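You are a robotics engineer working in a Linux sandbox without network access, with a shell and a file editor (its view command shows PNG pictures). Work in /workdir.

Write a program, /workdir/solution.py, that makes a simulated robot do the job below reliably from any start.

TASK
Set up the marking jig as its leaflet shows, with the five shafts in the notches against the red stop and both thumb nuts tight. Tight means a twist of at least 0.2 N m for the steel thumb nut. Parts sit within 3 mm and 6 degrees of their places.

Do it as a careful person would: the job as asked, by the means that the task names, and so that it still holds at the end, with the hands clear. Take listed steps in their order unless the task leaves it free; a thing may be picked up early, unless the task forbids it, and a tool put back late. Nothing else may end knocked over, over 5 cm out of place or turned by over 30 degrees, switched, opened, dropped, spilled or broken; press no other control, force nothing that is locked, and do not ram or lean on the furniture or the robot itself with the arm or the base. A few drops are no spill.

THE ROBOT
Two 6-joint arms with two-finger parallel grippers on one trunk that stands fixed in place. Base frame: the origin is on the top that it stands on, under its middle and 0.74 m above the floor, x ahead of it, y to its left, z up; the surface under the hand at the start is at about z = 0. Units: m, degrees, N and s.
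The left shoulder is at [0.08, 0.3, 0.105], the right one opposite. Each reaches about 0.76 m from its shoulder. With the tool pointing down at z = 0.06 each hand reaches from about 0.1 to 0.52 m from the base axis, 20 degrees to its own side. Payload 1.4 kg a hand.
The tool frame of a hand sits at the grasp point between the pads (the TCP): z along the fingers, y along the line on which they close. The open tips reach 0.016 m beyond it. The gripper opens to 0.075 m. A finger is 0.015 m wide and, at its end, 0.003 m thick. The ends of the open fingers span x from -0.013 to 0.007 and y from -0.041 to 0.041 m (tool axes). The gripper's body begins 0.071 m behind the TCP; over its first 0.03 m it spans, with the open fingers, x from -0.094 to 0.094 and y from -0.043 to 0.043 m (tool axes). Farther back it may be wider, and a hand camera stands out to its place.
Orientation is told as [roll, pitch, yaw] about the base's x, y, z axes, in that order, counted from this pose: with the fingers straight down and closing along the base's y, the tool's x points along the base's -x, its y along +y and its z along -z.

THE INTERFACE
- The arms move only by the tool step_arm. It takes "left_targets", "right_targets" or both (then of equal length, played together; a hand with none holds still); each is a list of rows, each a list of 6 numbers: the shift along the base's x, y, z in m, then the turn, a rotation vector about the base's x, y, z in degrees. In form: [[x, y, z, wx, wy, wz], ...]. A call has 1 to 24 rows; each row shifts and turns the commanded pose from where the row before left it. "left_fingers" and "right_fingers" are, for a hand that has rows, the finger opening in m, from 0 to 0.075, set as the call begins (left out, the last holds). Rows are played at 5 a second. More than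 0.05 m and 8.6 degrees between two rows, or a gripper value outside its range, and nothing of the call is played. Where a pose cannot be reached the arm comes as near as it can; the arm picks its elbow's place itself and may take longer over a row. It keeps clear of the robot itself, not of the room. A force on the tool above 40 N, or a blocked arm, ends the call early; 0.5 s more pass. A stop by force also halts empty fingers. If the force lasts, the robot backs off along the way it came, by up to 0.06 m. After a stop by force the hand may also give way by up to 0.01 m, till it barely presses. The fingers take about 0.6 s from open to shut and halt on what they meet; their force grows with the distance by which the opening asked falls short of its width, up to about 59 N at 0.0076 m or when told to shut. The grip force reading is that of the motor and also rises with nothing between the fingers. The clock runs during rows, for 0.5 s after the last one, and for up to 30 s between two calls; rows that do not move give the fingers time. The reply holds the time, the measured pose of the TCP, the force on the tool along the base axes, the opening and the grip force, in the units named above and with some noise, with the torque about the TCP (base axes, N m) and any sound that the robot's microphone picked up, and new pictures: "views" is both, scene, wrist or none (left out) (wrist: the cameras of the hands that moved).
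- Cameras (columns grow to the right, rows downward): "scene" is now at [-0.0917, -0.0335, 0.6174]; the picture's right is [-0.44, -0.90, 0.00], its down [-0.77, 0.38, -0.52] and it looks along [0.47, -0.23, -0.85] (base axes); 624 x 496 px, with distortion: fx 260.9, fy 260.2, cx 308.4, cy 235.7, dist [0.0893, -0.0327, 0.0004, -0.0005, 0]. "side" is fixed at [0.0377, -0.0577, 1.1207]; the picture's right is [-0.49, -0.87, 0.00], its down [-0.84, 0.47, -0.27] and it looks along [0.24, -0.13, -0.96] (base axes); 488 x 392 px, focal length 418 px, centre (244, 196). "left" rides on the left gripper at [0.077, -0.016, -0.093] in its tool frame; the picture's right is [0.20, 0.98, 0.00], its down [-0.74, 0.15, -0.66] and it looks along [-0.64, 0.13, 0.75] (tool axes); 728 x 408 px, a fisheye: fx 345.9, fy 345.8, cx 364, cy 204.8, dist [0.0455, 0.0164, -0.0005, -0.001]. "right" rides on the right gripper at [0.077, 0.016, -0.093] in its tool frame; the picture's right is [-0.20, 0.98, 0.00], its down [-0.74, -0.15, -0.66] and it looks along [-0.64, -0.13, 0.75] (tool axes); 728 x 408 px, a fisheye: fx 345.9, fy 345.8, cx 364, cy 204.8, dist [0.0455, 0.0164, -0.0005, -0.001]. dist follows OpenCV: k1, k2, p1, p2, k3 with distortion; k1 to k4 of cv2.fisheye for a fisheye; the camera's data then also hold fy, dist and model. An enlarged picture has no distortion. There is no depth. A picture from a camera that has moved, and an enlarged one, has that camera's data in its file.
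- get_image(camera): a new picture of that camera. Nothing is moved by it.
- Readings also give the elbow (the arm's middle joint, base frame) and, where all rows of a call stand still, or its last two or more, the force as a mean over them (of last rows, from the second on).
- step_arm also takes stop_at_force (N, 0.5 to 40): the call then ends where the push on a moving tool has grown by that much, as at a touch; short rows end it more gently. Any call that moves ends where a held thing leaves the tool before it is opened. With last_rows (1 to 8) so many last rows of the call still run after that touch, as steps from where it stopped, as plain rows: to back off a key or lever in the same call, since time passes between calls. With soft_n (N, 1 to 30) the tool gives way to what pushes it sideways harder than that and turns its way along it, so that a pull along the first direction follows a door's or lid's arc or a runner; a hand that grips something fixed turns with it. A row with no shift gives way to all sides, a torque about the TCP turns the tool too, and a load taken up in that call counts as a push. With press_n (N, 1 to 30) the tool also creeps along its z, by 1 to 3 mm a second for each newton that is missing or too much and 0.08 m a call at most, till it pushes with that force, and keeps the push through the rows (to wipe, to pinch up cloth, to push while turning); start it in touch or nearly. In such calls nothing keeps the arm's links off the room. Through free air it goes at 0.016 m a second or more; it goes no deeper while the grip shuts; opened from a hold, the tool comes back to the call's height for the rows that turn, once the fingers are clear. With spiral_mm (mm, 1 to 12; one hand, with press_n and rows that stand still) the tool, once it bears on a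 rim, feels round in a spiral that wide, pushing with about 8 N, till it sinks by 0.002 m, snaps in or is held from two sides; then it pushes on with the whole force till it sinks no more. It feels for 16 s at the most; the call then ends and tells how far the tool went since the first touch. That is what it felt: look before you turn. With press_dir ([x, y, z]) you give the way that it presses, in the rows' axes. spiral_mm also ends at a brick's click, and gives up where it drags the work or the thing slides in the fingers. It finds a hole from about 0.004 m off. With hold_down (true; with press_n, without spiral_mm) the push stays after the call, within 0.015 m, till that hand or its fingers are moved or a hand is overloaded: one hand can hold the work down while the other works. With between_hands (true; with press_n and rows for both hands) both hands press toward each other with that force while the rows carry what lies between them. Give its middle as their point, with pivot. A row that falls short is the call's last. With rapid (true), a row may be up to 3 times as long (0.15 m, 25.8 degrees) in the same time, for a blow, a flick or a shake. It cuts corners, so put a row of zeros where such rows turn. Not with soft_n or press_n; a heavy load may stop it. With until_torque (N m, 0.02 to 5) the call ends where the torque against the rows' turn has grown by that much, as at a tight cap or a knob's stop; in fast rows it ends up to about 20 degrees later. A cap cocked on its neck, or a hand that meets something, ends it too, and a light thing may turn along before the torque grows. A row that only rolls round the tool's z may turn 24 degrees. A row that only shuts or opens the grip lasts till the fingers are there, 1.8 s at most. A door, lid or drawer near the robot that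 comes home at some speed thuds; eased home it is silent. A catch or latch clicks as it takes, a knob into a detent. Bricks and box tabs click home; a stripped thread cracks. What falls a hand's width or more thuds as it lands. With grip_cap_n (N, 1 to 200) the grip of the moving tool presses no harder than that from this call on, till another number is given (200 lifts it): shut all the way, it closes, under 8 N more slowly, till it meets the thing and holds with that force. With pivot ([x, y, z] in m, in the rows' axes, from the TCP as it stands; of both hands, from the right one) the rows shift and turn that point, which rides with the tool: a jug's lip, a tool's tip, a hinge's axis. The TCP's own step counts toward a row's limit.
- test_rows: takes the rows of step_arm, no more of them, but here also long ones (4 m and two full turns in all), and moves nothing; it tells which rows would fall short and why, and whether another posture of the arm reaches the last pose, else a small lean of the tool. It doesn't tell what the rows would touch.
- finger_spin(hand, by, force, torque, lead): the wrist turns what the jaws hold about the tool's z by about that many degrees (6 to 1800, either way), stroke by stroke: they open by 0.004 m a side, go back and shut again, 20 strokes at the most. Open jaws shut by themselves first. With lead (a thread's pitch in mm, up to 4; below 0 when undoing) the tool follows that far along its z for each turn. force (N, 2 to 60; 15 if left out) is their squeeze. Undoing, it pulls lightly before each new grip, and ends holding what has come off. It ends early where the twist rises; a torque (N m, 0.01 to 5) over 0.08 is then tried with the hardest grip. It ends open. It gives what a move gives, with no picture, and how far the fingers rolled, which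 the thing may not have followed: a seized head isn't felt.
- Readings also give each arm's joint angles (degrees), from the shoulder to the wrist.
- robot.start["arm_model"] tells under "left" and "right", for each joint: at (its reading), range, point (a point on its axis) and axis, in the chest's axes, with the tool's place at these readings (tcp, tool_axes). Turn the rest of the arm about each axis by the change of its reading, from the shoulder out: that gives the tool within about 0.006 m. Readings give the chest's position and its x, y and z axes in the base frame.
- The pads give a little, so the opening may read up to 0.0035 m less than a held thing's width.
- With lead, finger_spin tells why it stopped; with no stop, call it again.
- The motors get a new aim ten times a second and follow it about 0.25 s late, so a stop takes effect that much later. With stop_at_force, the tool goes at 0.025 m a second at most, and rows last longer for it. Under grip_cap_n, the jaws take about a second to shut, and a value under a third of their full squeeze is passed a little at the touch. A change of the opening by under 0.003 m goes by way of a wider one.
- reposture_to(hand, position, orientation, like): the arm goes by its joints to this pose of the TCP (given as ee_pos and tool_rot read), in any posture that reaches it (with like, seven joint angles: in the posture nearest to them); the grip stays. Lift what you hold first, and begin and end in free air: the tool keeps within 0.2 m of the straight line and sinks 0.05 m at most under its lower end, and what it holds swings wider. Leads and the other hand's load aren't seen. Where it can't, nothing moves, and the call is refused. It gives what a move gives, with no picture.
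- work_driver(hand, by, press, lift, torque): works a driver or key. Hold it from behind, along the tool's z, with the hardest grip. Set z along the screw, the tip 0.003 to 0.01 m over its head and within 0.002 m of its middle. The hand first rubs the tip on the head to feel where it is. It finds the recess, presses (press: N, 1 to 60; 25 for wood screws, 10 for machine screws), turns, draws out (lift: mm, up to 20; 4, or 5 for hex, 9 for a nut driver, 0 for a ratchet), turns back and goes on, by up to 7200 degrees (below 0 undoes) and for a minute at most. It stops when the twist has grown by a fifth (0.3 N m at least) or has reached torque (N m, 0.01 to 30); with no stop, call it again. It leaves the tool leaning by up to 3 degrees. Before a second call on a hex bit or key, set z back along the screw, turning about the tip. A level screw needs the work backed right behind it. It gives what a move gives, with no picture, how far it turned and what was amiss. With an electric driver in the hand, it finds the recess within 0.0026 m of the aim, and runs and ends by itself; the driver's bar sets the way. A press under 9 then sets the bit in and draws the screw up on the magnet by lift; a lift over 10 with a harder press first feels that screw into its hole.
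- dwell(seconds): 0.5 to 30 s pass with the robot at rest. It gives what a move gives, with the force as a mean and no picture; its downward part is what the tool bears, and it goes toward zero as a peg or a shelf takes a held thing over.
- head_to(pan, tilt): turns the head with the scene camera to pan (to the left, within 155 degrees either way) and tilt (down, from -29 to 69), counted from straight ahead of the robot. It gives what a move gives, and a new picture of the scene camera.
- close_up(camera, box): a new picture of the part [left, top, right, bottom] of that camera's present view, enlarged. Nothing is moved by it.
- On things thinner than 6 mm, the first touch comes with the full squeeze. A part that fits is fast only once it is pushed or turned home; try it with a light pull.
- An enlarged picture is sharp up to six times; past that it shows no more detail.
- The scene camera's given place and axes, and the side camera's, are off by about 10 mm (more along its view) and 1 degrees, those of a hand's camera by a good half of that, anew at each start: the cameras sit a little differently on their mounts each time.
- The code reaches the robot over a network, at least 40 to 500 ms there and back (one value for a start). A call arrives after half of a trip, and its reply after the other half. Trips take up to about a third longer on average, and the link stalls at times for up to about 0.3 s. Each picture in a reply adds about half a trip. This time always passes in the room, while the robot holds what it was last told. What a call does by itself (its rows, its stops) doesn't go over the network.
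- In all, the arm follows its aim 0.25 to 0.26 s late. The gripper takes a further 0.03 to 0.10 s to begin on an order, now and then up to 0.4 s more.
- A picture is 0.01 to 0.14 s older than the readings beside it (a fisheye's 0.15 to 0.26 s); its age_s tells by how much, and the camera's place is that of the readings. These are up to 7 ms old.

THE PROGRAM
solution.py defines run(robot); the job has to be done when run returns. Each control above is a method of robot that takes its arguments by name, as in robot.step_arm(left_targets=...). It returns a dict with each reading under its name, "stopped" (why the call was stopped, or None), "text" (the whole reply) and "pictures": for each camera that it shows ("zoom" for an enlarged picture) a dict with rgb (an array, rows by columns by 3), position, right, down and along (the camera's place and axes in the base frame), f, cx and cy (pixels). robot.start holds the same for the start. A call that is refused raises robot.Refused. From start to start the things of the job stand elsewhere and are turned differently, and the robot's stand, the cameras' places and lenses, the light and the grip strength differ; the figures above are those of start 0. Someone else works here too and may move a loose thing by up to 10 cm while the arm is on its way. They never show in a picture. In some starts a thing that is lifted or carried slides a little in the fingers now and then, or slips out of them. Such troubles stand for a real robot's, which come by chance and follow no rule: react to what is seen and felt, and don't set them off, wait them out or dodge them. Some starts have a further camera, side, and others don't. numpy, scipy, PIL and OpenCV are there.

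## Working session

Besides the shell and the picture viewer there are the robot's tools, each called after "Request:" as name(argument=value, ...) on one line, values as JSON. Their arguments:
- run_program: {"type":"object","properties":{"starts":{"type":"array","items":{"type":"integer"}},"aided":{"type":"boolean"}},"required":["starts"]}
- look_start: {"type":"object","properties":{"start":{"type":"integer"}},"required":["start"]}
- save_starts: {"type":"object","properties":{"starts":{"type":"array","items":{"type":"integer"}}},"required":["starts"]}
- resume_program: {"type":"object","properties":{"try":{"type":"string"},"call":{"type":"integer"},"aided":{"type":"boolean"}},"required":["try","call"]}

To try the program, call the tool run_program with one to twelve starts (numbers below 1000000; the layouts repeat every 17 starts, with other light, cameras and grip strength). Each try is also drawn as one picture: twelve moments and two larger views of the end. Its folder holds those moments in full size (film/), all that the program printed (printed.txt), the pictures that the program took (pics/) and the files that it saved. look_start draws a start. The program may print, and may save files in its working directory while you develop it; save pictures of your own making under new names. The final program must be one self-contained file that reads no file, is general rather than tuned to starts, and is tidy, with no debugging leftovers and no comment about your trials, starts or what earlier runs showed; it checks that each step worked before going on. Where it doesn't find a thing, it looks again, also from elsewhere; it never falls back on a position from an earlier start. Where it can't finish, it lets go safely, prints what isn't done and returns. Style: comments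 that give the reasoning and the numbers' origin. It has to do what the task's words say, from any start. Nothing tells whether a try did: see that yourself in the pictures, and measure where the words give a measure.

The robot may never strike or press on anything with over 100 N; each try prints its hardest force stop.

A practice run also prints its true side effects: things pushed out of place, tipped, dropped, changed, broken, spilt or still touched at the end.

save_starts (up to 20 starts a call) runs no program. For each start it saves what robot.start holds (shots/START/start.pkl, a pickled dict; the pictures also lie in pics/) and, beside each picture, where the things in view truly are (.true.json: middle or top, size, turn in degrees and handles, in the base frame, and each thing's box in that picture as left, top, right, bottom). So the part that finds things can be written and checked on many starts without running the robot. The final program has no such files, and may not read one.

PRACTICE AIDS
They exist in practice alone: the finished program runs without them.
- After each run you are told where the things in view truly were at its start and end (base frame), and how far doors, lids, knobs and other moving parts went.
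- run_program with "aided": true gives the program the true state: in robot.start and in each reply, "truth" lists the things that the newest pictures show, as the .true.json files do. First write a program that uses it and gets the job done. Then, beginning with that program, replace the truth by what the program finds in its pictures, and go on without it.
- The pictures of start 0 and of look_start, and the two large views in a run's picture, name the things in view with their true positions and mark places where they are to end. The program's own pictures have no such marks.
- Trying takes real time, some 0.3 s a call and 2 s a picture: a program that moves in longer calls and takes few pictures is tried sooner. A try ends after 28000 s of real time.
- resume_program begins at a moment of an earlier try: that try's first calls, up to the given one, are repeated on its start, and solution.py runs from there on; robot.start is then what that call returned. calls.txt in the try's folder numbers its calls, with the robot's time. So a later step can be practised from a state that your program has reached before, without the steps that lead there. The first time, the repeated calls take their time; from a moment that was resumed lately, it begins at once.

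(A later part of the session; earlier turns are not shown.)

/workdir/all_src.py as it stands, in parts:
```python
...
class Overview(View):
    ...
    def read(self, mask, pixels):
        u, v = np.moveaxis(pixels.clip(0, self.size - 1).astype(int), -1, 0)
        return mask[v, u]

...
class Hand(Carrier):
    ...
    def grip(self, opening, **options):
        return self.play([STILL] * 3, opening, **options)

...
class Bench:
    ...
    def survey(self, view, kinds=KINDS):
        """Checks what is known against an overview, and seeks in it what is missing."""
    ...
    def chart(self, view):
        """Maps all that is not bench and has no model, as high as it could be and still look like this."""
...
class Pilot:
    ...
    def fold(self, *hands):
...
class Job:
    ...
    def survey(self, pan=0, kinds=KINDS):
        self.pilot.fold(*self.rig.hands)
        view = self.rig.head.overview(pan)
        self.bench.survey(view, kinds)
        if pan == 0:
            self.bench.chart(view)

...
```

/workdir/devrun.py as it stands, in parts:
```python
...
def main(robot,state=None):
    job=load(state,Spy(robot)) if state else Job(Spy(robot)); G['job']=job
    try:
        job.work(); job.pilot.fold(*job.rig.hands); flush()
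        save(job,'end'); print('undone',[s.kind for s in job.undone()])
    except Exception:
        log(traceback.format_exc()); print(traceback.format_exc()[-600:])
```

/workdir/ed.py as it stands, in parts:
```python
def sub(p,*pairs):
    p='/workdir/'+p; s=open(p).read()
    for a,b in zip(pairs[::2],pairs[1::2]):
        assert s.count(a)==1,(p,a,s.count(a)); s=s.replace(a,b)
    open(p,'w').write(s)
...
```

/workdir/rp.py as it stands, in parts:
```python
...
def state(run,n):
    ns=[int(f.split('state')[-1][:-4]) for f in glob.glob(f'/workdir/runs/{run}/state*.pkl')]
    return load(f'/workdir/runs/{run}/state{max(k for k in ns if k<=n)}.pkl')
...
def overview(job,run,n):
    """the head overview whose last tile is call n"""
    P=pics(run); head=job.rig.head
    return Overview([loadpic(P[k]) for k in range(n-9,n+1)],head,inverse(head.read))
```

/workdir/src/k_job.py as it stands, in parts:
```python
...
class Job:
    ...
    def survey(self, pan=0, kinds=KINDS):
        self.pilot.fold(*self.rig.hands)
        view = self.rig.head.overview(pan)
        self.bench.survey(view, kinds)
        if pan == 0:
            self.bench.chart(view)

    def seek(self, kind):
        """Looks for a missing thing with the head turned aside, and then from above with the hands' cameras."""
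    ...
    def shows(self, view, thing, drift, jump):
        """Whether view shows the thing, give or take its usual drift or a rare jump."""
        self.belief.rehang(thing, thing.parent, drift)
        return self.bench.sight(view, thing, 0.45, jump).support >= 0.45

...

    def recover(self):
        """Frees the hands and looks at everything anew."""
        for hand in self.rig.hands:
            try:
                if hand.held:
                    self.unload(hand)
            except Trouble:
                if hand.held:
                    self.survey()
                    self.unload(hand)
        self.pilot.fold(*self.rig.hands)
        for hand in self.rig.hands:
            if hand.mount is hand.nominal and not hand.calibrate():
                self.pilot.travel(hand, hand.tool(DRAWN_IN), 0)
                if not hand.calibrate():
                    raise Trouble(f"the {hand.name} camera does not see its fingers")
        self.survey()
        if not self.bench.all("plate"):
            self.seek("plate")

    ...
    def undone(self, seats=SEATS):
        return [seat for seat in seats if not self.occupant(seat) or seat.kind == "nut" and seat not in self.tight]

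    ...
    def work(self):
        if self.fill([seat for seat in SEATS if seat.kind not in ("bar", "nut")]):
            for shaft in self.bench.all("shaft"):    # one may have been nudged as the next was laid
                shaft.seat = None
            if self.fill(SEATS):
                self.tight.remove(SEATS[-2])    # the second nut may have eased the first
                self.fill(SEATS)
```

```bash
cd /workdir && cat > src/z_run.py <<'EOF'


def run(robot):
    job = Job(robot)
    job.work()
    job.finish()
EOF
python3 - <<'EOF'
from ed import *
open('src/k_job.py','a').write('''
    def finish(self):
        """Leaves the hands empty and clear, and tells what is not done."""
        try:
            self.free_hands()
        except Trouble as trouble:
            print(f"While clearing the hands: {trouble}.")
        for kind, count in collections.Counter(seat.kind for seat in self.undone()).items():
            print(f"Not done: {count} x {kind}.")
        if not self.undone():
            print("The jig is set up and both nuts are tight.")
''')
sub('src/k_job.py','''    def recover(self):
        """Frees the hands and looks at everything anew."""
        for hand''','''    def free_hands(self):
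        for hand''','''        self.pilot.fold(*self.rig.hands)
        for hand in self.rig.hands:
            if hand.mount''','''        self.pilot.fold(*self.rig.hands)

    def recover(self):
        """Frees the hands and looks at everything anew."""
        self.free_hands()
        for hand in self.rig.hands:
            if hand.mount''')
EOF
cat > build.py <<'EOF'
import glob,re,sys
s=''.join(open(f).read() for f in sorted(glob.glob('/workdir/src/*.py')))
s=''.join(l for l in s.splitlines(True) if 'DEBUG' not in l)
head=open('/workdir/head.txt').read()
open(sys.argv[1] if len(sys.argv)>1 else '/workdir/solution.py','w').write(head+s)
compile(head+s,'solution','exec')
print(len((head+s).splitlines()),'lines; long:',[i+1 for i,l in enumerate((head+s).splitlines()) if len(l)>120])
EOF
cat > head.txt <<'EOF'
"""Sets up the marking jig as its leaflet shows.

The head finds every part by laying a model of its edges over enlarged pictures. For each seat
of the jig, in the leaflet's order, a planner then picks the part, the hand and the grip. The
hands' cameras guide the grasp and the fit, and check the result. Whatever goes wrong, the hands
are emptied, the bench is looked at anew, and the work goes on from what is seen.
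"""
EOF
python3 build.py; sed -i 's/job.work(); job.pilot.fold(\*job.rig.hands); flush()/job.work(); job.finish(); flush()/' devrun.py; cat t31.py; cat rp.py; cat crops.py; cat lg.sh
```

```text
2193 lines; long: [887]
from rp import *
import resource,time,tracemalloc
job=state('015_start0',21); b=job.bench; b.things=[]; b.belief.members=b.belief.members[:3]
def m(t): print(t,resource.getrusage(0).ru_maxrss//1024,[x>>20 for x in tracemalloc.get_traced_memory()],round(time.process_time(),1)); tracemalloc.reset_peak()
tracemalloc.start(); m('0'); v=overview(job,'015_start0',20); m('ov'); print(v.size); v.colours; m('col'); v.edge_maps(4); m('maps')
for k in KINDS: b.survey(v,[k]); m(k)
b.chart(v); m('chart'); del v; P=Planner(b,b.all('shaft')[0]); P.direct(SEATS[8]); m('direct'); P.roundabout(SEATS[8]); m('round')
"""offline helpers: recorded pictures by call number"""
import json,glob,re,pickle,os
from lib import *
def pics(run):
    d=f'/workdir/runs/{run}'; zs=sorted(glob.glob(d+'/pics/*_zoom.png'),key=lambda f:int(f.split('/')[-1].split('_')[0]))
    calls=[int(l.split()[0]) for l in open(d+'/calls.txt') if 'close_up' in l]
    return dict(zip(calls[-len(zs):],zs))
def loadpic(f):
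    j=json.load(open(f[:-4]+'.json')); j['rgb']=cv2.imread(f)[:,:,::-1].copy(); return j
def load(path,robot=None):
    class Q(pickle.Unpickler):
        def persistent_load(s,k): return SHAPES[k]
    job=Q(open(path,'rb')).load(); job.rig.robot=robot; return job
def state(run,n):
    ns=[int(f.split('state')[-1][:-4]) for f in glob.glob(f'/workdir/runs/{run}/state*.pkl')]
    return load(f'/workdir/runs/{run}/state{max(k for k in ns if k<=n)}.pkl')
def width(run,n):
    w=None
    for l in open(f'/workdir/runs/{run}/log.txt'):
        m=re.match(r'\[(\d+) .* w([\d.]+)',l)
        if m and int(m[1])<=n: w=float(m[2])*MM
    return w
def at(job,run,n,side):
    h=job.rig.hands[side]; p=loadpic(pics(run)[n]); h.width=width(run,n)
    h.arrive(camera_pose(p)@inverse(h.nominal)); return h,View(p,h,h.mount)
def overview(job,run,n):
    """the head overview whose last tile is call n"""
    P=pics(run); head=job.rig.head
    return Overview([loadpic(P[k]) for k in range(n-9,n+1)],head,inverse(head.read))
"""crops.py out x0 y0 w h scale cols run:n ... (overlay pictures)"""
import sys,cv2,numpy as np,os
x0,y0,w,h=map(int,sys.argv[1:5]); s=float(sys.argv[5]); cols=int(sys.argv[6]); ims=[]
for a in sys.argv[7:]:
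    r,ns=a.split(':')
    for n in ns.split(','):
        if n.endswith('r'):
            from rp import pics; im=cv2.imread(pics(r)[int(n[:-1])]); im=(255*(im/255.)**0.75).astype('u1')
        else: im=cv2.imread(f'/workdir/runs/{r}/k{int(n):04d}.jpg')
        im=cv2.resize(im[y0:y0+h,x0:x0+w],None,fx=s,fy=s,interpolation=cv2.INTER_CUBIC); cv2.putText(im,f"{r.split('start')[1]}:{n}",(4,16),0,.55,(0,255,255),2); ims.append(im)
while len(ims)%cols: ims.append(ims[0]*0)
cv2.imwrite('/workdir/v/m1.png',np.vstack([np.hstack(ims[i:i+cols]) for i in range(0,len(ims),cols)]))
#!/bin/bash
# lg.sh run from to [grep-v] [width]: log lines by call number
awk -v a=$2 -v b=$3 '{n=substr($1,2)+0; if(n>=a&&n<=b)print}' /workdir/runs/$1/log.txt | sed -e 's/ sd\[[^>]*>.*//' -e 's/step_arm //' -e 's/ x\[[^]]*\]//' -e 's/ cpu[0-9.]*//' -e 's/000000[0-9]*//' -e 's/ press_dir=\[0, 0, -1\]//' -e 's/\[0.0 0.0 0.0 0.0 0.0 0.0\]//' -e 's/ [0-9]*s\] */] /' -e 's/; the commanded pose is now the measured one//' -e 's/\(left\|right\)_fingers/f/' -e 's/ | .*//' | grep -v "${4:-@@@}" | cut -c1-${5:-190}
```

```bash
cd /workdir && export OMP_NUM_THREADS=1 && cat > t32.py <<'EOF'
from rp import *
import resource,time,cProfile,pstats
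job=state('015_start0',21); b=job.bench; b.things=[]; b.belief.members=b.belief.members[:3]
def go():
    v=overview(job,'015_start0',20); print(v.size)
    b.survey(v); b.chart(v)
cProfile.run('go()','/tmp/prof'); print(resource.getrusage(0).ru_maxrss//1024)
pstats.Stats('/tmp/prof').sort_stats('cumtime').print_stats(28)
print(' '.join(f"{t.kind}{np.round(t.at*1e3)}" for t in b.things))
EOF
python3 t32.py 2>&1 | cut -c1-150 | grep -v '^$'; nproc; free -m
```

```text
[2285 1100]
451
Tue Dec 22 21:01:20 2026    /tmp/prof
         13110763 function calls (13110747 primitive calls) in 63.924 seconds
   Ordered by: cumulative time
   List reduced from 517 to 28 due to restriction <28>
   ncalls  tottime  percall  cumtime  percall filename:lineno(function)
        1    0.000    0.000   63.926   63.926 {built-in method builtins.exec}
        1    0.002    0.002   63.926   63.926 <string>:1(<module>)
        1    0.000    0.000   63.924   63.924 /workdir/t32.py:4(go)
        1    0.001    0.001   62.825   62.825 /workdir/all_src.py:1376(survey)
       11    0.711    0.065   62.825    5.711 /workdir/all_src.py:1338(discover)
       11    0.128    0.012   53.466    4.861 /workdir/all_src.py:1293(guesses)
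       11   11.420    1.038   52.908    4.810 /workdir/all_src.py:1262(sketches)
    19512    4.349    0.000   23.274    0.001 /workdir/all_src.py:553(samples)
    17655    0.421    0.000   20.277    0.001 /workdir/all_src.py:578(ballot)
    17654    5.116    0.000    8.388    0.000 /workdir/all_src.py:595(score)
    68448    2.955    0.000    7.441    0.000 /workdir/all_src.py:716(read)
      238    0.005    0.000    6.994    0.029 /workdir/all_src.py:1324(fit)
    24148    5.555    0.000    6.592    0.000 /workdir/all_src.py:231(hides)
      354    0.189    0.001    6.284    0.018 /workdir/all_src.py:649(refine)
     3115    0.003    0.000    6.079    0.002 {built-in method builtins.max}
      572    0.002    0.000    6.075    0.011 /workdir/all_src.py:1335(<genexpr>)
   487212    4.247    0.000    4.247    0.000 {method 'reduce' of 'numpy.ufunc' objects}
   155881    0.139    0.000    3.699    0.000 {method 'clip' of 'numpy.ndarray' objects}
    19512    1.219    0.000    3.140    0.000 /workdir/all_src.py:181(outline)
    76108    1.256    0.000    2.786    0.000 /workdir/all_src.py:520(project)
    98455    0.120    0.000    2.484    0.000 {method 'mean' of 'numpy.ndarray' objects}
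    48907    0.738    0.000    2.265    0.000 /workdir/all_src.py:720(ground)
    52962    1.090    0.000    2.203    0.000 /workdir/all_src.py:597(<genexpr>)
    19512    0.112    0.000    1.677    0.000 /workdir/all_src.py:713(holds)
plate[ 314. -268.   -0.] board[422.  -4.  -0.] rack[287.  -9.   0.] leaflet[ 506. -340.    0.] leaflet[529. 474.   0.] bar[ 426. -280.    6.] stop[ 40
1
               total        used        free      shared  buff/cache   available
Mem:            3984         329        3352          13         533        3655
Swap:              0           0           0
```

```bash
cd /workdir && ./lg.sh 015_start3 21 75 'orient' 170 | head -90
```

```text
[21] . f=0.018 l12[68.7 -1.0 -330.8 -0.8 81.0 -0.0] ->[316.1 300.1 184.5][-0.8 -30.1 1.0] F[-0 -1 0] M[0.02 -0.03 -0.01] w18.0 
[22] . f=0.018 l8[83.4 45.2 -63.9 -0.3 30.4 4.3] ->[398.4 343.5 118.1][0.6 0.5 4.5] F[-1 -0 -1] M[0.01 -0.01 0.01] w18.0 
[23] see rack s0.86 n166 z0.9 off[-0.1 0.1 0.1 -0.1 -0.3 -0.0]
[23] see board s0.86 n376 z1.5 off[0.2 0.1 -0.9 -0.1 0.3 -0.0]
[23] see nut s0.71 n68 z3.4 off[1.8 0.7 -1.6 -0.7 -0.3 -1.2]
[23] see dowel s0.75 n27 z0.3 off[-0.1 -0.2 -0.0 -0.2 -0.0 0.0]
[23] look tool[393.4 335.2 119.2] dowel@plate[-291.9 81.6 21.1] z[0.002 0.006 1.000] TRUE[-292.0 81.0 21.0] tilt0
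[24] .  l3[4.8 6.6 -56.9 -1.2 1.8 -1.7] ->[404.7 351.9 63.4][-0.2 2.2 2.9] F[0 -1 0] M[0.02 0.03 0.01] w18.0 
[25] see rack s0.79 n159 z1.2 off[0.8 0.2 0.2 0.0 -0.0 0.0]
[25] see board s0.87 n375 z0.9 off[0.1 -0.0 -0.0 -0.0 0.0 -0.0]
[25] see nut s0.69 n104 z0.6 off[-0.5 -0.3 0.6 -0.1 0.0 -0.0]
[25] see dowel s0.79 n26 z0.3 off[0.3 0.1 -0.1 -0.1 0.1 0.0]
[25] PICK
[25] look tool[398.9 344.1 64.0] dowel@plate[-292.0 81.8 21.0] z[-0.000 0.007 1.000] TRUE[-292.0 81.0 21.0] tilt0
[26] .  l4[-0.5 -1.8 -26.4 -0.1 0.5 -0.1] ->[403.6 350.8 37.9][-0.3 2.7 2.7] F[-1 0 0] M[0.01 0.02 -0.01] w18.0 
[27] . f=0.0 l3 ->[403.2 350.2 37.1][-0.3 2.9 2.7] F[-1 -0 -0] M[-0.02 -0.02 -0.03] w6.9 
[28] .  l5[0.3 0.2 23.5 0.0 -0.3 -0.0] ->[402.8 350.0 53.9][-0.3 3.4 2.7] F[-5 -0 -2] M[0.02 -0.07 -0.01] w6.9 
[29] .  l2[0.1 0.4 7.3 0.0 -0.3 -0.0] ->[404.1 351.2 61.9][-0.3 2.6 2.8] F[1 -0 -0] M[-0.01 -0.02 0.02] w6.9 
[30] see dowel* s0.65 n38 z2.6 off[-5.2 -2.5 -5.5 -0.8 2.9 0.0]
[30] see rack s0.80 n173 z0.8 off[0.0 -0.3 0.3 -0.0 -0.1 -0.0]
[30] see board s0.80 n370 z0.9 off[-0.0 0.0 -0.5 0.0 0.1 -0.0]
[30] see nut s0.56 n68 z0.7 off[0.1 0.0 0.1 -0.1 0.0 -0.0]
[30] INSERT
[30] look tool[398.6 343.8 62.3] held[3.7 -1.2 24.0] z[-0.05 0.01 -1.00] dowel@plate[-290.8 76.8 38.9] z[-0.015 0.051 0.999] TRUE[-292.0 83.0 46.0] tilt0
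[31] .  l10[-25.3 -244.4 33.7 -0.3 -3.1 -35.6] ->[377.4 104.8 100.2][0.0 -1.1 -33.0] F[-2 2 -0] M[-0.03 -0.02 -0.04] w6.9 
[32] see dowel* s0.73 n32 z3.3 off[2.4 -1.2 12.0 -1.8 -4.5 0.2]
[32] see bar s0.87 n249 z0.7 off[0.4 0.1 -0.6 0.0 -0.0 0.0]
[32] see nut s0.76 n89 z1.0 off[0.6 -0.2 -0.6 0.2 0.1 0.1]
[32] see plate s0.85 n404 z1.4 off[-0.4 0.4 0.4 -0.1 0.0 -0.2]
[32] look tool[367.7 92.2 100.5] held[0.4 -0.8 12.2] z[0.03 -0.00 -1.00] dowel@plate[-39.6 50.6 88.5] z[-0.034 -0.089 0.995] TRUE[-39.0 54.0 84.0] tilt4
[33] .  l6[4.3 6.0 -51.9 1.5 5.1 -0.1] ->[381.3 112.2 50.6][-1.3 4.3 -32.9] F[-2 0 -0] M[0.01 0.03 0.02] w6.9 
[34] see dowel* s0.75 n32 z0.8 off[0.1 0.1 -0.1 0.0 -0.3 0.1]
[34] see nut s0.84 n101 z1.2 off[-0.2 0.6 -0.0 0.2 0.0 0.2]
[34] see board s0.93 n182 z0.8 off[0.2 0.1 -0.2 -0.0 0.0 0.0]
[34] see plate s0.88 n364 z1.3 off[0.2 -0.0 0.3 -0.1 0.1 0.1]
[34] look tool[371.3 99.2 50.0] held[0.3 -0.7 12.4] z[0.04 -0.01 -1.00] dowel@plate[-47.2 53.2 37.8] z[0.001 -0.006 1.000] TRUE[-46.0 56.0 33.0] tilt2
[35] .  l2[-1.6 -4.4 0.1 -0.1 0.3 -0.2] ->[380.3 110.6 50.7][-1.3 4.5 -33.1] F[-2 2 1] M[-0.01 -0.03 0.04] w6.9 
[36] .  l2[-0.2 0.0 -2.5 -0.1 0.1 -0.0] ->[380.3 110.5 50.5][-1.3 4.5 -33.1] F[-0 0 2] M[-0.07 -0.03 -0.01] w6.9 
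[37] .  l2[0.5 -0.0 -0.5 -0.1 -0.0 0.0] ->[381.0 111.7 50.8][-1.4 4.5 -33.0] F[3 -2 2] M[0.07 -0.08 0.05] w6.9 
[38] .  l2[-0.2 -1.2 -0.7 -0.1 -0.1 0.1] ->[380.4 110.1 50.2][-1.3 4.3 -33.2] F[1 0 5] M[0.04 0.00 -0.02] w6.9 
[39] .  l3[-0.1 -0.1 -11.9 -0.1 -0.1 -0.0] ->[380.2 110.0 49.7][-1.3 4.1 -33.2] F[6 -2 11] M[-0.01 -0.01 0.00] w6.9 
[40] . press_n=6 l4 ->[380.0 110.1 49.7][-1.3 3.7 -33.2] F[2 0 8] M[0.01 -0.04 0.02] w6.9 
[41] . press_n=10 spiral_mm=4 l4 ->[378.1 109.7 41.0][-1.2 5.1 -33.2] F[1 -0 -0] M[-0.01 0.06 0.00] w6.9 STOPPED stopped in row 4 (left hand): it sank and bears again, or
[42] .  l2[0.1 0.1 13.1 -0.1 -0.2 -0.0] ->[378.5 109.2 49.6][-1.2 5.3 -33.2] F[-1 0 -1] M[0.01 -0.03 -0.04] w6.9 
[43] .  l2[-0.7 1.0 1.8 0.0 0.0 -0.0] ->[378.5 109.4 50.1][-1.2 5.2 -33.2] F[2 -1 -0] M[0.03 0.00 0.00] w6.9 
[44] see dowel* s0.71 n32 z0.4 off[0.1 -0.0 -0.3 0.0 0.2 -0.0]
[44] see nut s0.84 n92 z1.5 off[-0.1 -0.4 -0.5 0.0 0.0 0.0]
[44] see board s0.92 n184 z2.5 off[-0.6 -0.1 0.6 0.0 -0.0 -0.1]
[44] see plate s0.87 n369 z1.9 off[-0.6 0.1 0.4 0.0 0.1 -0.1]
[44] look tool[369.5 96.9 49.2] held[0.2 -0.7 12.7] z[0.04 -0.01 -1.00] dowel@plate[-44.9 51.7 36.6] z[0.009 0.009 1.000] TRUE[-44.0 54.0 32.0] tilt2
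[45] see dowel* s0.65 n33 z0.2 off[0.0 -0.0 -0.1 -0.0 0.1 -0.0]
[45] see nut s0.84 n96 z0.4 off[0.0 -0.0 -0.0 0.0 0.0 0.1]
[45] see board s0.92 n184 z0.4 off[-0.0 0.0 0.0 -0.0 -0.0 -0.0]
[45] see plate s0.86 n366 z0.4 off[-0.0 0.0 0.0 0.0 0.0 -0.0]
[45] look tool[369.5 96.9 49.2] held[0.1 -0.7 12.8] z[0.04 -0.00 -1.00] dowel@plate[-44.9 51.7 36.5] z[0.009 0.009 1.000] TRUE[-44.0 54.0 32.0] tilt2
[46] .  l2[1.3 0.2 -1.3 -0.5 -0.6 -0.0] ->[378.9 109.8 49.7][-1.3 4.8 -33.1] F[3 -2 -0] M[0.05 -0.03 0.00] w6.9 
[47] .  l3[-0.5 -0.0 -15.7 0.3 0.5 0.0] ->[378.6 109.7 39.6][-1.3 4.5 -33.2] F[1 -1 2] M[-0.03 -0.02 0.03] w6.9 
[48] .  l2[0.1 -0.2 -4.2 -0.1 -0.2 0.0] ->[378.8 109.6 39.4][-1.3 4.5 -33.2] F[2 -1 4] M[0.04 -0.02 -0.03] w6.9 
[49] . press_n=5 l4 ->[378.7 109.5 39.2][-1.3 4.4 -33.2] F[3 -2 6] M[0.02 -0.06 -0.01] w6.9 
[50] see dowel* s0.61 n20 z0.2 off[0.1 -0.0 -0.2 0.0 0.0 0.0]
[50] see nut s0.81 n99 z0.6 off[0.5 -0.2 -0.4 -0.1 0.0 0.0]
[50] see board s0.91 n174 z0.5 off[-0.1 0.0 0.2 0.0 -0.0 -0.0]
[50] see plate s0.83 n342 z0.7 off[0.2 -0.1 0.1 -0.0 0.0 0.1]
[50] look tool[368.6 97.4 38.9] held[0.0 -0.7 13.0] z[0.03 -0.00 -1.00] dowel@plate[-45.3 51.0 25.9] z[0.001 -0.000 1.000] TRUE[-45.0 53.0 22.0] tilt2
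[51] . press_n=14 l4 ->[378.4 109.5 38.5][-1.3 3.8 -33.3] F[3 -2 9] M[0.00 -0.05 0.00] w6.9 
[52] see dowel* s0.62 n20 z0.2 off[0.1 -0.1 -0.2 -0.0 0.0 0.0]
[52] see nut s0.82 n102 z0.6 off[0.5 -0.3 -0.4 -0.1 0.0 -0.0]
[52] see board s0.92 n172 z0.5 off[-0.1 0.0 0.2 0.0 -0.0 -0.0]
[52] see plate s0.84 n344 z0.3 off[0.1 -0.1 0.1 -0.0 0.0 0.0]
[52] look tool[368.3 97.6 38.8] held[-0.1 -0.7 13.2] z[0.03 -0.00 -1.00] dowel@plate[-45.3 50.9 25.6] z[-0.005 -0.009 1.000] TRUE[-45.0 53.0 22.0] tilt1
[53] .  l3[0.5 -0.2 18.5 -0.3 -0.5 -0.0] ->[377.8 109.6 39.3][-1.3 3.8 -33.3] F[-2 2 -1] M[-0.02 -0.01 0.00] w6.9 
[54] .  l3[-0.5 0.2 11.7 0.0 0.2 -0.0] ->[378.3 110.6 48.4][-1.3 4.1 -33.2] F[-5 2 -1] M[-0.02 -0.05 0.04] w6.9 
[55] .  l2[-1.7 -2.3 3.3 -0.1 -0.1 -0.3] ->[378.2 107.9 51.1][-1.5 3.9 -33.6] F[-0 2 -1] M[-0.02 -0.03 0.02] w6.9 
[56] see dowel* s0.60 n32 z0.3 off[-0.0 0.0 -0.1 0.2 0.4 -0.0]
[56] see nut s0.83 n99 z0.9 off[-0.0 -0.3 -0.2 0.0 0.0 -0.0]
[56] see board s0.93 n180 z2.8 off[-0.7 -0.1 0.5 0.0 -0.0 -0.0]
[56] see plate s0.86 n366 z2.3 off[-0.7 0.1 0.3 0.0 0.0 -0.2]
[56] look tool[369.0 96.2 50.7] held[-0.1 -0.7 13.3] z[0.03 -0.00 -1.00] dowel@plate[-43.9 51.8 37.4] z[-0.003 0.000 1.000] TRUE[-43.0 54.0 34.0] tilt1
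[57] see dowel* s0.62 n32 z0.1 off[-0.0 0.0 0.0 0.0 0.1 0.0]
[57] see nut s0.84 n96 z0.3 off[0.0 -0.0 -0.0 0.0 0.0 0.0]
[57] see board s0.94 n179 z0.8 off[-0.0 0.0 0.0 -0.0 -0.0 -0.0]
[57] see plate s0.87 n363 z0.3 off[-0.0 0.0 0.0 0.0 0.0 -0.0]
[57] look tool[369.1 96.2 50.7] held[-0.1 -0.7 13.3] z[0.03 -0.00 -1.00] dowel@plate[-43.9 51.8 37.4] z[-0.003 0.000 1.000] TRUE[-43.0 54.0 34.0] tilt1
[58] .  l2[2.1 3.0 -2.6 0.6 0.1 0.7] ->[379.0 108.4 51.4][-1.4 3.7 -33.1] F[2 -2 1] M[0.03 0.00 0.02] w6.9 
[59] .  l2[-0.4 0.2 -2.4 0.0 0.1 -0.5] ->[378.4 108.5 50.0][-1.2 4.1 -33.5] F[-2 2 -0] M[-0.05 0.01 0.03] w6.9 
[60] .  l3[-0.1 -0.3 -13.4 0.1 0.1 -0.0] ->[378.4 109.6 39.5][-0.9 4.2 -33.4] F[-0 1 2] M[-0.02 -0.09 0.02] w7.0 
[61] .  l2[0.1 -0.2 -4.1 -0.1 -0.1 -0.0] ->[378.3 109.1 39.3][-0.9 4.1 -33.5] F[1 -1 4] M[-0.02 -0.07 0.03] w7.0 
[62] . press_n=5 l4 ->[378.4 109.4 39.1][-0.9 4.0 -33.4] F[2 -2 7] M[-0.04 -0.06 -0.01] w7.0 
[63] see dowel* s0.59 n20 z0.1 off[0.1 -0.0 -0.1 -0.0 0.0 0.0]
[63] see nut s0.82 n103 z0.4 off[0.4 0.0 -0.1 -0.0 0.0 -0.0]
```

```bash
cd /workdir && python3 crops.py 270 260 200 200 2 4 015_start3:30r,30,32r,32,34r,34,50r,50 015_start0:30r,30 015_start9:30r,30; ls runs/015_start0/k00[23]*.jpg runs/015_start9/k00[23]*.jpg | tr '\n' ' '; grep -h 'dowel\*' runs/015_start{0,2,9}/log.txt | cut -c1-90 | head -50
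```

```text
runs/015_start0/k0024.jpg runs/015_start0/k0026.jpg runs/015_start0/k0035.jpg runs/015_start0/k0038.jpg runs/015_start9/k0023.jpg runs/015_start9/k0025.jpg runs/015_start9/k0032.jpg runs/015_start9/k0034.jpg runs/015_start9/k0036.jpg [35 44s]     see dowel* s0.78 n39 z3.1 off[8.2 -3.1 -3.5 -7.4 -13.9 -8.6] sd[1.5 1.5 1.7 2
[38 52s]     see dowel* s0.60 n33 z3.3 off[-0.2 -0.3 5.2 -1.3 -13.3 -8.7] sd[2.0 0.6 2.3 0
[40 56s]     see dowel* s0.76 n35 z0.5 off[0.5 -0.1 -1.0 0.1 0.0 -0.1] sd[1.5 0.2 2.6 0.5 
[46 64s]     see dowel* s0.90 n14 z0.8 off[0.4 -0.1 -3.6 0.0 -0.3 -0.2] sd[1.2 0.1 2.0 0.4
[62 90s]     see dowel* s0.90 n26 z1.2 off[1.0 1.0 0.5 4.2 2.0 0.2] sd[1.3 0.8 1.1 1.7 1.6
[65 98s]     see dowel* s0.24 n27 z0.1 off[0.0 0.0 -0.1 0.0 -0.0 0.0] sd[0.4 0.9 2.5 1.2 0
[67 101s]     see dowel* s0.66 n27 z1.6 off[-0.1 -0.4 -0.8 -1.8 0.4 0.1] sd[0.5 0.9 2.6 1.
[74 116s]     see dowel* s0.53 n15 z0.5 off[0.1 0.2 -0.8 -0.1 -0.0 0.0] sd[0.4 0.8 2.4 1.2
[32 42s]     see dowel* s0.66 n39 z2.5 off[-1.4 -4.3 -1.3 -7.9 5.2 0.7] sd[1.0 1.1 1.0 1.7
[34 46s]     see dowel* s0.30 n37 z0.7 off[-0.1 0.0 -0.2 -0.8 0.0 0.0] sd[0.3 1.2 2.7 1.6 
[36 50s]     see dowel* s0.65 n39 z1.4 off[-1.2 -2.4 0.6 -7.9 3.0 0.5] sd[0.2 1.4 2.6 1.8 
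[71 108s]     see dowel* s0.62 n21 z1.5 off[-0.6 0.9 0.5 -0.8 -0.3 0.1] sd[1.2 0.8 0.9 1.6
[74 119s]     see dowel* s0.73 n21 z0.7 off[0.2 -0.0 0.0 0.1 -0.3 0.0] sd[0.4 0.3 1.0 0.8 
[76 122s]     see dowel* s0.74 n20 z0.4 off[-0.0 -0.0 0.1 -0.2 0.2 -0.0] sd[0.4 0.3 1.0 0.
[84 134s]     see dowel* s0.62 n9 z0.2 off[0.1 0.0 0.0 -0.0 -0.1 -0.0] sd[0.4 0.3 1.1 0.6 
[32 43s]     see dowel* s0.61 n34 z2.8 off[-4.9 -1.9 0.0 -4.8 17.9 0.6] sd[0.9 1.3 1.0 1.6
[34 48s]     see dowel* s0.67 n23 z2.0 off[1.9 -2.3 4.6 -4.5 -3.8 0.3] sd[1.7 1.8 2.1 1.7 
[36 52s]     see dowel* s0.55 n22 z0.5 off[0.1 0.0 0.0 -0.5 0.1 -0.0] sd[1.5 1.7 2.2 1.5 1
[44 81s]     see dowel* s0.48 n23 z0.4 off[0.1 0.0 0.0 -0.2 0.1 -0.0] sd[1.4 1.5 1.9 1.4 1
[46 84s]     see dowel* s0.54 n25 z0.4 off[0.0 0.0 0.1 -0.2 -0.1 -0.0] sd[1.3 1.3 1.8 1.5 
[58 118s]     see dowel* s0.59 n25 z0.3 off[0.1 -0.0 -0.1 -0.1 0.1 0.0] sd[1.2 1.3 1.8 1.5
[60 121s]     see dowel* s0.82 n27 z1.5 off[-0.0 0.0 -2.8 8.8 6.2 0.5] sd[1.1 1.2 1.6 1.3 
[69 152s]     see dowel* s0.44 n28 z0.7 off[0.2 -0.3 -0.4 0.7 0.5 0.1] sd[1.6 1.8 1.6 1.8 
[70 152s]     see dowel* s0.46 n29 z0.8 off[0.2 -0.3 -0.5 1.0 0.6 0.1] sd[1.6 1.8 1.7 2.0 
[101 225s]     see dowel* s0.63 n42 z2.8 off[-5.2 -2.4 -1.1 -5.6 16.0 0.5] sd[0.8 1.3 0.9 
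[103 230s]     see dowel* s0.27 n43 z0.8 off[0.1 -0.0 0.3 0.1 0.6 0.0] sd[2.2 0.3 2.0 0.6 
[105 234s]     see dowel* s0.35 n43 z0.7 off[-0.1 0.0 0.5 0.0 0.0 -0.0] sd[2.3 0.3 2.1 0.7
[114 264s]     see dowel* s0.43 n42 z0.9 off[0.2 0.0 0.6 -0.2 0.3 0.0] sd[2.4 0.5 2.0 0.8 
[116 267s]     see dowel* s0.36 n45 z2.0 off[-0.2 0.0 1.7 0.8 2.2 -0.0] sd[2.3 0.4 2.2 0.9
[125 298s]     see dowel* s0.56 n50 z2.7 off[-3.8 1.4 -0.9 6.7 16.2 -1.5] sd[2.4 0.5 2.1 1
[127 301s]     see dowel* s0.26 n51 z0.5 off[-0.4 0.1 0.2 0.1 0.3 0.1] sd[2.2 0.4 1.1 0.7 
[133 310s]     see dowel* s0.45 n22 z0.4 off[-0.2 0.1 0.3 0.0 0.2 0.0] sd[2.3 0.4 1.2 0.8 Traceback (most recent call last):
  File "/workdir/crops.py", line 8, in <module>
    from rp import pics; im=cv2.imread(pics(r)[int(n[:-1])]); im=(255*(im/255.)**0.75).astype('u1')
                                       ~~~~~~~^^^^^^^^^^^^^
KeyError: 30
```

```bash
cd /workdir && python3 crops.py 270 260 200 200 2 4 015_start3:30r,30,32r,32,34r,34,50r,50 015_start0:35r,35 015_start9:32r,32,101r,101 015_start2:32r,32
```

```text
(no output)
```

View /workdir/v/m1.png

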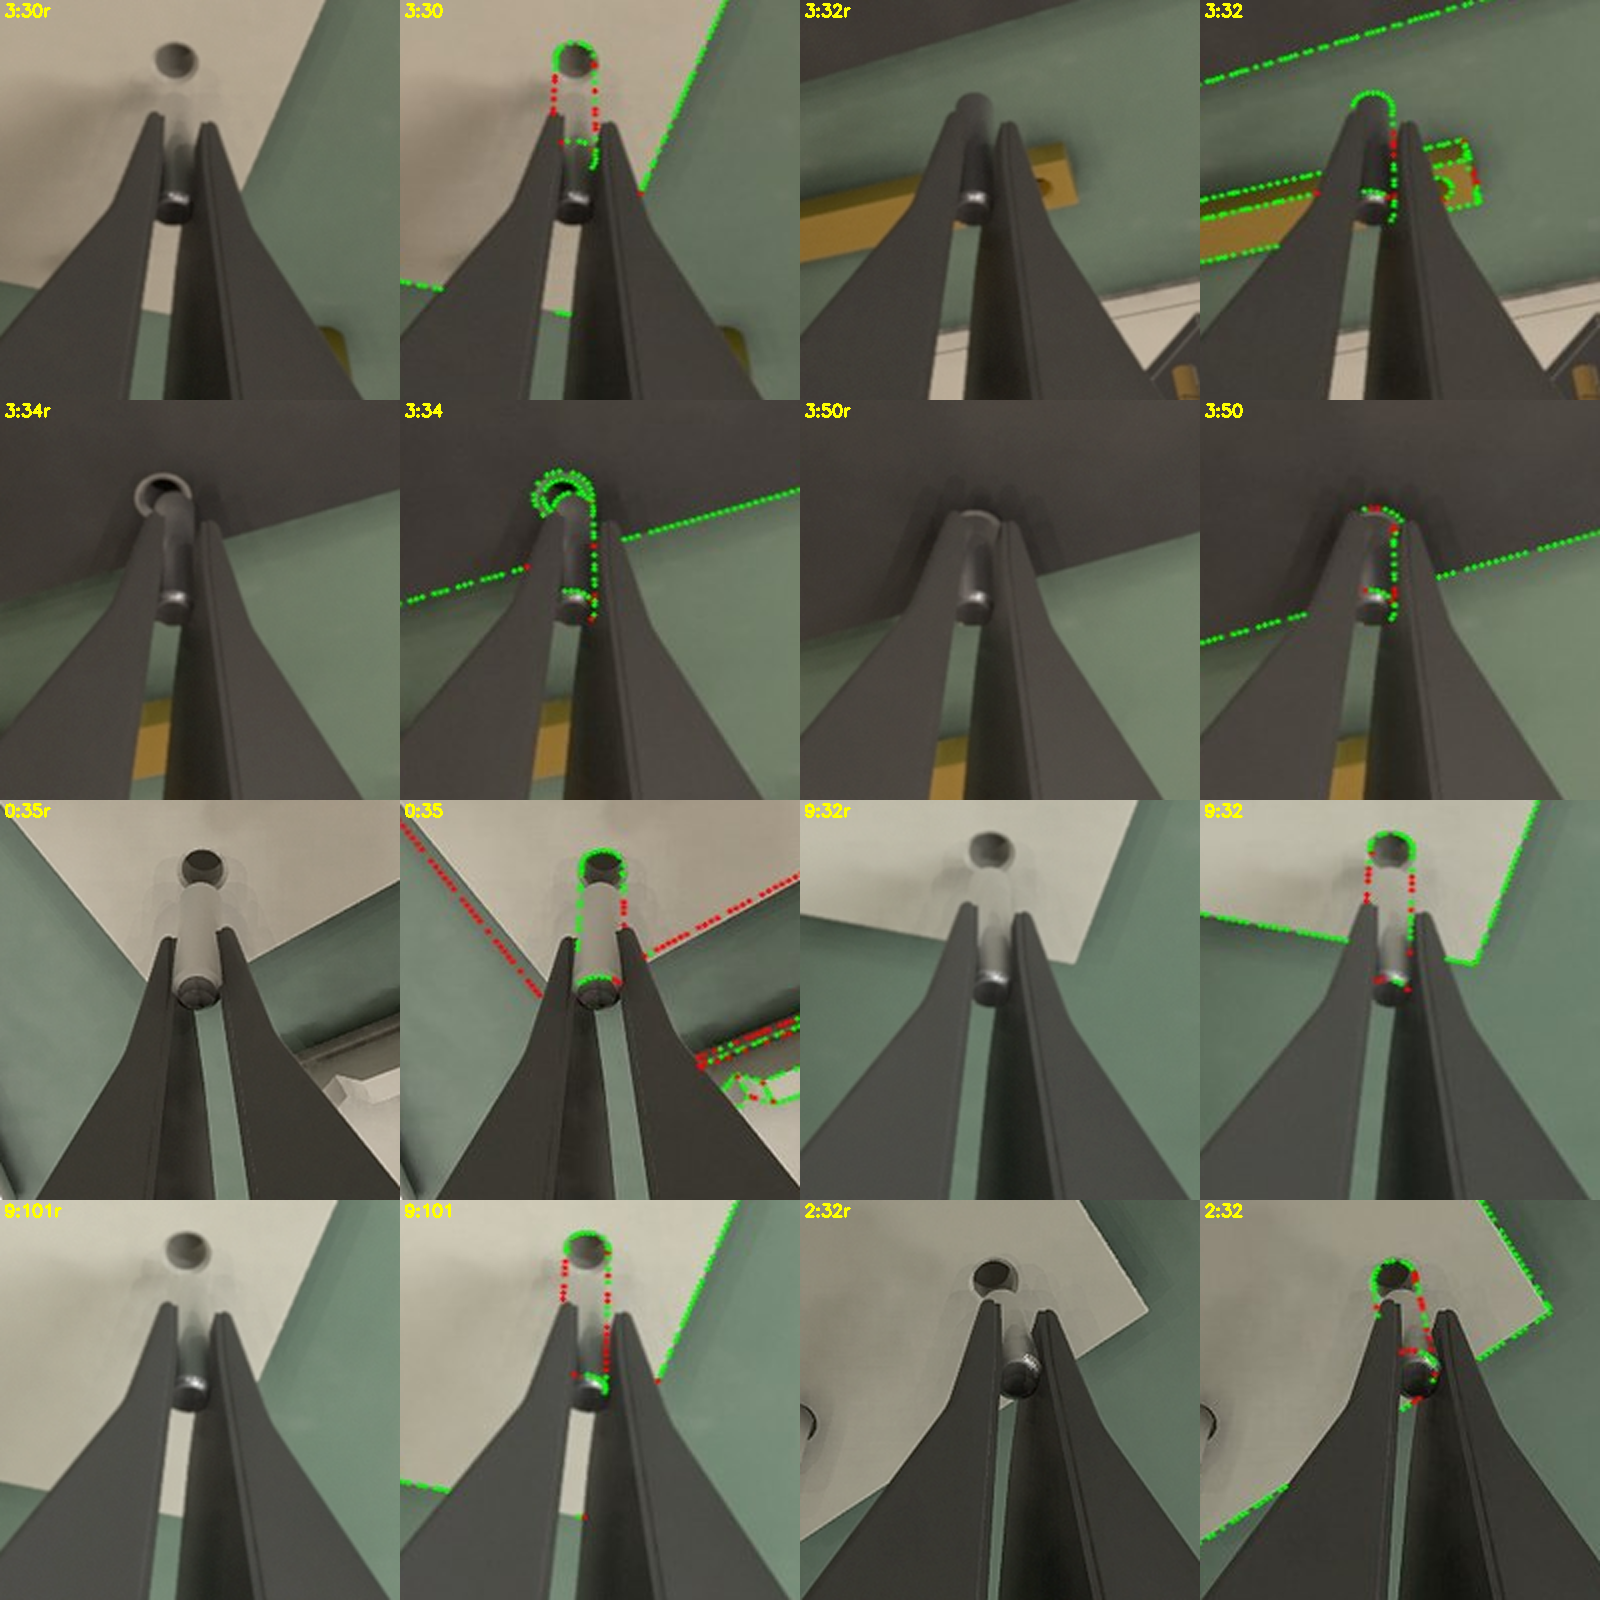

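```bash
cd /workdir && grep -h 'LEG' runs/015_start0/log.txt | cut -c1-150; ls runs/015_start0/pics | wc -l; cat /sys/fs/cgroup/cpu.max /sys/fs/cgroup/memory.max 2>/dev/null; env | grep -i omp; python3 -c "import os;print(os.cpu_count(), os.sched_getaffinity(0))"; for s in 2 4 5 7 9 10; do echo == $s; grep -E 'LEG|TROUBLE' runs/015_start$s/log.txt | cut -c1-130 | head -24; done
```

```text
[20 14s] LEG dowel right cost0.2 last=True from[394 55 21] tilt7 to[258 -309 22] tilt8 grip[0 0 18] cpu91
[49 68s] LEG dowel right cost0.8 last=True from[450 55 21] tilt23 to[264 -219 22] tilt23 grip[-2 -1 18] cpu95
[77 120s] LEG stop right cost0.1 last=True from[405 -545 14] tilt0 to[260 -264 30] tilt0 grip[1 0 5] cpu99
[99 165s] LEG rail right cost0.3 last=True from[179 -477 11] tilt0 to[294 -267 27] tilt0 grip[1 0 8] cpu103
[123 216s] LEG rail right cost0.1 last=True from[329 -519 11] tilt0 to[342 -270 26] tilt0 grip[1 0 7] cpu108
[147 261s] LEG sleeve right cost0.2 last=True from[203 -199 16] tilt0 to[310 -372 31] tilt0 grip[-1 -1 15] cpu112
[168 298s] LEG sleeve right cost0.2 last=True from[426 -133 16] tilt0 to[326 -164 31] tilt0 grip[-1 -0 15] cpu116
[192 336s] LEG shaft right cost0.2 last=True from[139 10 6] tilt5 to[312 -332 39] tilt0 grip[-11 -0 1] cpu121
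[213 372s] LEG shaft right cost0.2 last=True from[285 -41 19] tilt2 to[315 -300 39] tilt0 grip[-11 -0 -1] cpu126
[234 407s] LEG shaft right cost0.3 last=True from[288 23 20] tilt1 to[318 -269 39] tilt0 grip[0 11 1] cpu130
[256 442s] LEG shaft right cost0.3 last=True from[155 -134 6] tilt3 to[321 -236 39] tilt0 grip[-11 -0 1] cpu135
[278 482s] LEG shaft left cost2.9 last=False from[370 148 6] tilt5 to[120 70 6] tilt8 grip[-11 0 -26] cpu140
[300 524s] LEG shaft right cost0.2 last=True from[120 68 6] tilt1 to[322 -204 39] tilt0 grip[-11 0 1] cpu143
[324 572s] LEG shaft right cost0.4 last=True from[312 -332 40] tilt0 to[313 -332 39] tilt0 grip[-11 -0 1] cpu148
[328 578s] LEG shaft right cost0.4 last=True from[314 -300 40] tilt0 to[315 -300 39] tilt0 grip[-11 0 -1] cpu149
[332 584s] LEG shaft right cost0.4 last=True from[318 -268 39] tilt0 to[317 -268 39] tilt0 grip[-0 11 1] cpu151
[336 590s] LEG shaft right cost0.4 last=True from[319 -236 40] tilt0 to[320 -236 39] tilt0 grip[-11 -0 1] cpu152
[340 597s] LEG shaft right cost0.4 last=True from[322 -204 40] tilt0 to[322 -204 39] tilt0 grip[-11 -0 1] cpu154
[344 603s] LEG bar right cost0.2 last=True from[424 -280 6] tilt1 to[318 -268 51] tilt0 grip[1 0 12] cpu155
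[369 644s] LEG nut right cost0.0 last=True from[371 -106 9] tilt0 to[309 -372 66] tilt0 grip[-0 0 13] cpu161
[388 674s] LEG nut right cost0.0 last=True from[449 -138 9] tilt1 to[309 -372 67] tilt0 grip[0 0 13] cpu184
[548 1058s] LEG nut right cost0.3 last=True from[454 -20 24] tilt7 to[323 -163 67] tilt8 grip[0 -1 13] cpu206
352
2 {0, 1}
== 2
[20 14s] LEG dowel left cost0.6 last=True from[391 142 21] tilt15 to[376 -116 21] tilt15 grip[1 -1 18] cpu91
[43 60s] TROUBLE the dowel has shifted too far in the fingers
[48 68s] TROUBLE the dowel does not come away
[61 79s] LEG dowel left cost0.7 last=True from[448 141 20] tilt15 to[375 -116 22] tilt15 grip[1 -0 18] cpu99
[87 140s] TROUBLE no hand can get at a dowel
[100 157s] TROUBLE no hand can get at a dowel
[111 169s] TROUBLE no hand can get at a dowel
[122 185s] TROUBLE no hand can get at a dowel
[133 197s] TROUBLE no hand can get at a dowel
[144 209s] TROUBLE no hand can get at a dowel
[155 225s] TROUBLE no hand can get at a dowel
== 4
[20 12s] LEG dowel left cost0.0 last=True from[391 407 21] tilt0 to[298 -1 21] tilt0 grip[-0 1 18] cpu92
[43 55s] LEG dowel left cost0.0 last=True from[446 415 20] tilt0 to[209 1 22] tilt0 grip[-0 1 18] cpu96
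[67 94s] LEG stop right cost0.1 last=True from[439 -171 14] tilt0 to[254 -0 30] tilt0 grip[-1 0 11] cpu100
[94 145s] LEG rail right cost0.3 last=True from[114 -135 12] tilt0 to[253 34 27] tilt0 grip[-1 0 7] cpu104
[122 193s] LEG rail right cost0.1 last=True from[347 -192 11] tilt0 to[254 82 27] tilt0 grip[1 0 7] cpu108
[148 233s] LEG sleeve left cost0.3 last=True from[315 445 16] tilt8 to[358 55 31] tilt7 grip[-2 -1 15] cpu112
[175 283s] LEG sleeve left cost0.5 last=True from[496 346 15] tilt9 to[150 61 31] tilt7 grip[-2 -0 15] cpu116
[210 351s] LEG shaft left cost0.2 last=True from[175 185 6] tilt0 to[319 57 39] tilt0 grip[-11 -0 -1] cpu122
[217 362s] TROUBLE the left hand is held up
[230 370s] LEG shaft left cost0.2 last=True from[278 276 20] tilt2 to[319 56 39] tilt0 grip[0 11 1] cpu132
[250 415s] LEG shaft left cost0.5 last=True from[319 56 40] tilt0 to[319 57 39] tilt0 grip[-0 11 1] cpu137
[274 446s] LEG shaft left cost0.5 last=True from[318 57 41] tilt1 to[318 57 39] tilt0 grip[-0 11 1] cpu141
[297 478s] LEG shaft left cost0.5 last=True from[317 56 40] tilt0 to[318 57 39] tilt0 grip[-0 11 1] cpu145
[318 506s] LEG shaft left cost0.5 last=True from[318 57 41] tilt1 to[318 57 39] tilt0 grip[-0 11 1] cpu149
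[343 540s] LEG shaft left cost0.5 last=True from[318 56 40] tilt0 to[318 57 39] tilt0 grip[-0 11 1] cpu153
== 5
[20 15s] LEG dowel right cost0.2 last=True from[398 44 21] tilt8 to[372 -216 21] tilt8 grip[-0 -0 18] cpu90
[42 66s] LEG dowel right cost0.8 last=True from[453 43 21] tilt23 to[370 -306 22] tilt22 grip[-2 3 17] cpu94
[75 138s] LEG stop right cost0.2 last=True from[393 -517 14] tilt0 to[371 -261 30] tilt0 grip[1 0 5] cpu98
[85 163s] TROUBLE the move was stopped: stopped in row 15 (right hand): the held thing left the tool; the commanded pose is now th
[111 193s] LEG rail right cost0.0 last=False from[331 -498 11] tilt0 to[210 -550 11] tilt0 grip[1 -0 7] cpu107
[126 235s] TROUBLE the move was stopped: stopped in row 4 (right hand): the force on the tool passed its limit at 41 N (the readin
[209 428s] TROUBLE no stop is in sight
[276 559s] TROUBLE no stop is in sight
[345 697s] TROUBLE no stop is in sight
[414 839s] TROUBLE no stop is in sight
[485 984s] TROUBLE no stop is in sight
== 7
[20 14s] LEG dowel left cost0.2 last=True from[370 73 21] tilt7 to[206 -146 22] tilt7 grip[1 2 18] cpu87
[41 55s] TROUBLE the dowel has shifted too far in the fingers
[46 63s] TROUBLE the dowel does not come away
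[59 73s] LEG dowel right cost0.0 last=True from[195 -139 33] tilt2 to[206 -146 22] tilt0 grip[-1 1 18] cpu93
[62 88s] TROUBLE the dowel is not where it was
[75 98s] LEG dowel left cost0.7 last=True from[426 72 21] tilt14 to[206 -146 22] tilt15 grip[1 2 24] cpu100
[135 234s] LEG shaft right cost0.2 last=False from[200 -93 6] tilt2 to[320 -430 6] tilt0 grip[-11 -0 1] cpu108
[157 289s] TROUBLE no hand can get at a dowel
[169 297s] TROUBLE no hand can get at a dowel
[180 311s] TROUBLE no hand can get at a dowel
[191 325s] TROUBLE no hand can get at a dowel
[202 337s] TROUBLE no hand can get at a dowel
[213 350s] TROUBLE no hand can get at a dowel
== 9
[20 15s] LEG dowel left cost0.0 last=True from[431 418 20] tilt0 to[231 96 22] tilt0 grip[-0 1 18] cpu91
[71 159s] TROUBLE the dowel does not go home
[91 185s] LEG dowel left cost0.0 last=True from[376 408 21] tilt0 to[229 97 22] tilt0 grip[-0 1 18] cpu108
[136 315s] TROUBLE the dowel is not in its seat
[148 324s] LEG dowel right cost3.3 last=True from[265 50 38] tilt45 to[229 97 22] tilt45 grip[-8 -0 -21] cpu122
[156 362s] TROUBLE the fingers are 0 mm apart on the dowel
[171 375s] LEG rail right cost0.0 last=False from[338 15 11] tilt1 to[250 -170 11] tilt0 grip[-1 -0 7] cpu133
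[191 429s] TROUBLE no hand can get at a dowel
[203 438s] TROUBLE no hand can get at a dowel
[214 453s] TROUBLE no hand can get at a dowel
== 10
[20 13s] LEG dowel left cost0.1 last=True from[360 237 21] tilt7 to[322 -49 22] tilt7 grip[0 2 18] cpu116
[45 52s] LEG dowel left cost0.6 last=True from[415 224 20] tilt15 to[322 -138 21] tilt15 grip[1 -0 18] cpu119
[73 122s] TROUBLE the left hand is held up
[78 130s] TROUBLE the dowel does not come away
[91 142s] LEG dowel right cost0.0 last=True from[322 -139 23] tilt2 to[322 -139 21] tilt0 grip[1 0 18] cpu127
[96 163s] LEG stop right cost0.1 last=True from[215 -325 13] tilt0 to[322 -94 29] tilt0 grip[1 -0 5] cpu128
[133 238s] LEG stop right cost0.1 last=True from[322 -93 31] tilt1 to[322 -94 29] tilt0 grip[1 0 5] cpu134
[137 244s] LEG rail right cost0.3 last=True from[365 -431 11] tilt0 to[288 -94 27] tilt0 grip[1 -0 8] cpu136
[164 292s] LEG rail right cost0.2 last=True from[62 -139 11] tilt1 to[240 -93 27] tilt0 grip[-1 -0 7] cpu140
[209 374s] TROUBLE the right hand is held up
[214 381s] TROUBLE the rail does not come away
[229 393s] LEG sleeve left cost0.1 last=False from[176 -63 16] tilt0 to[110 80 16] tilt0 grip[1 0 15] cpu170
[248 453s] TROUBLE no hand can get at a rail
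[261 463s] TROUBLE no hand can get at a rail
[272 471s] TROUBLE no hand can get at a rail
[283 479s] TROUBLE no hand can get at a rail
[294 488s] TROUBLE no hand can get at a rail
```

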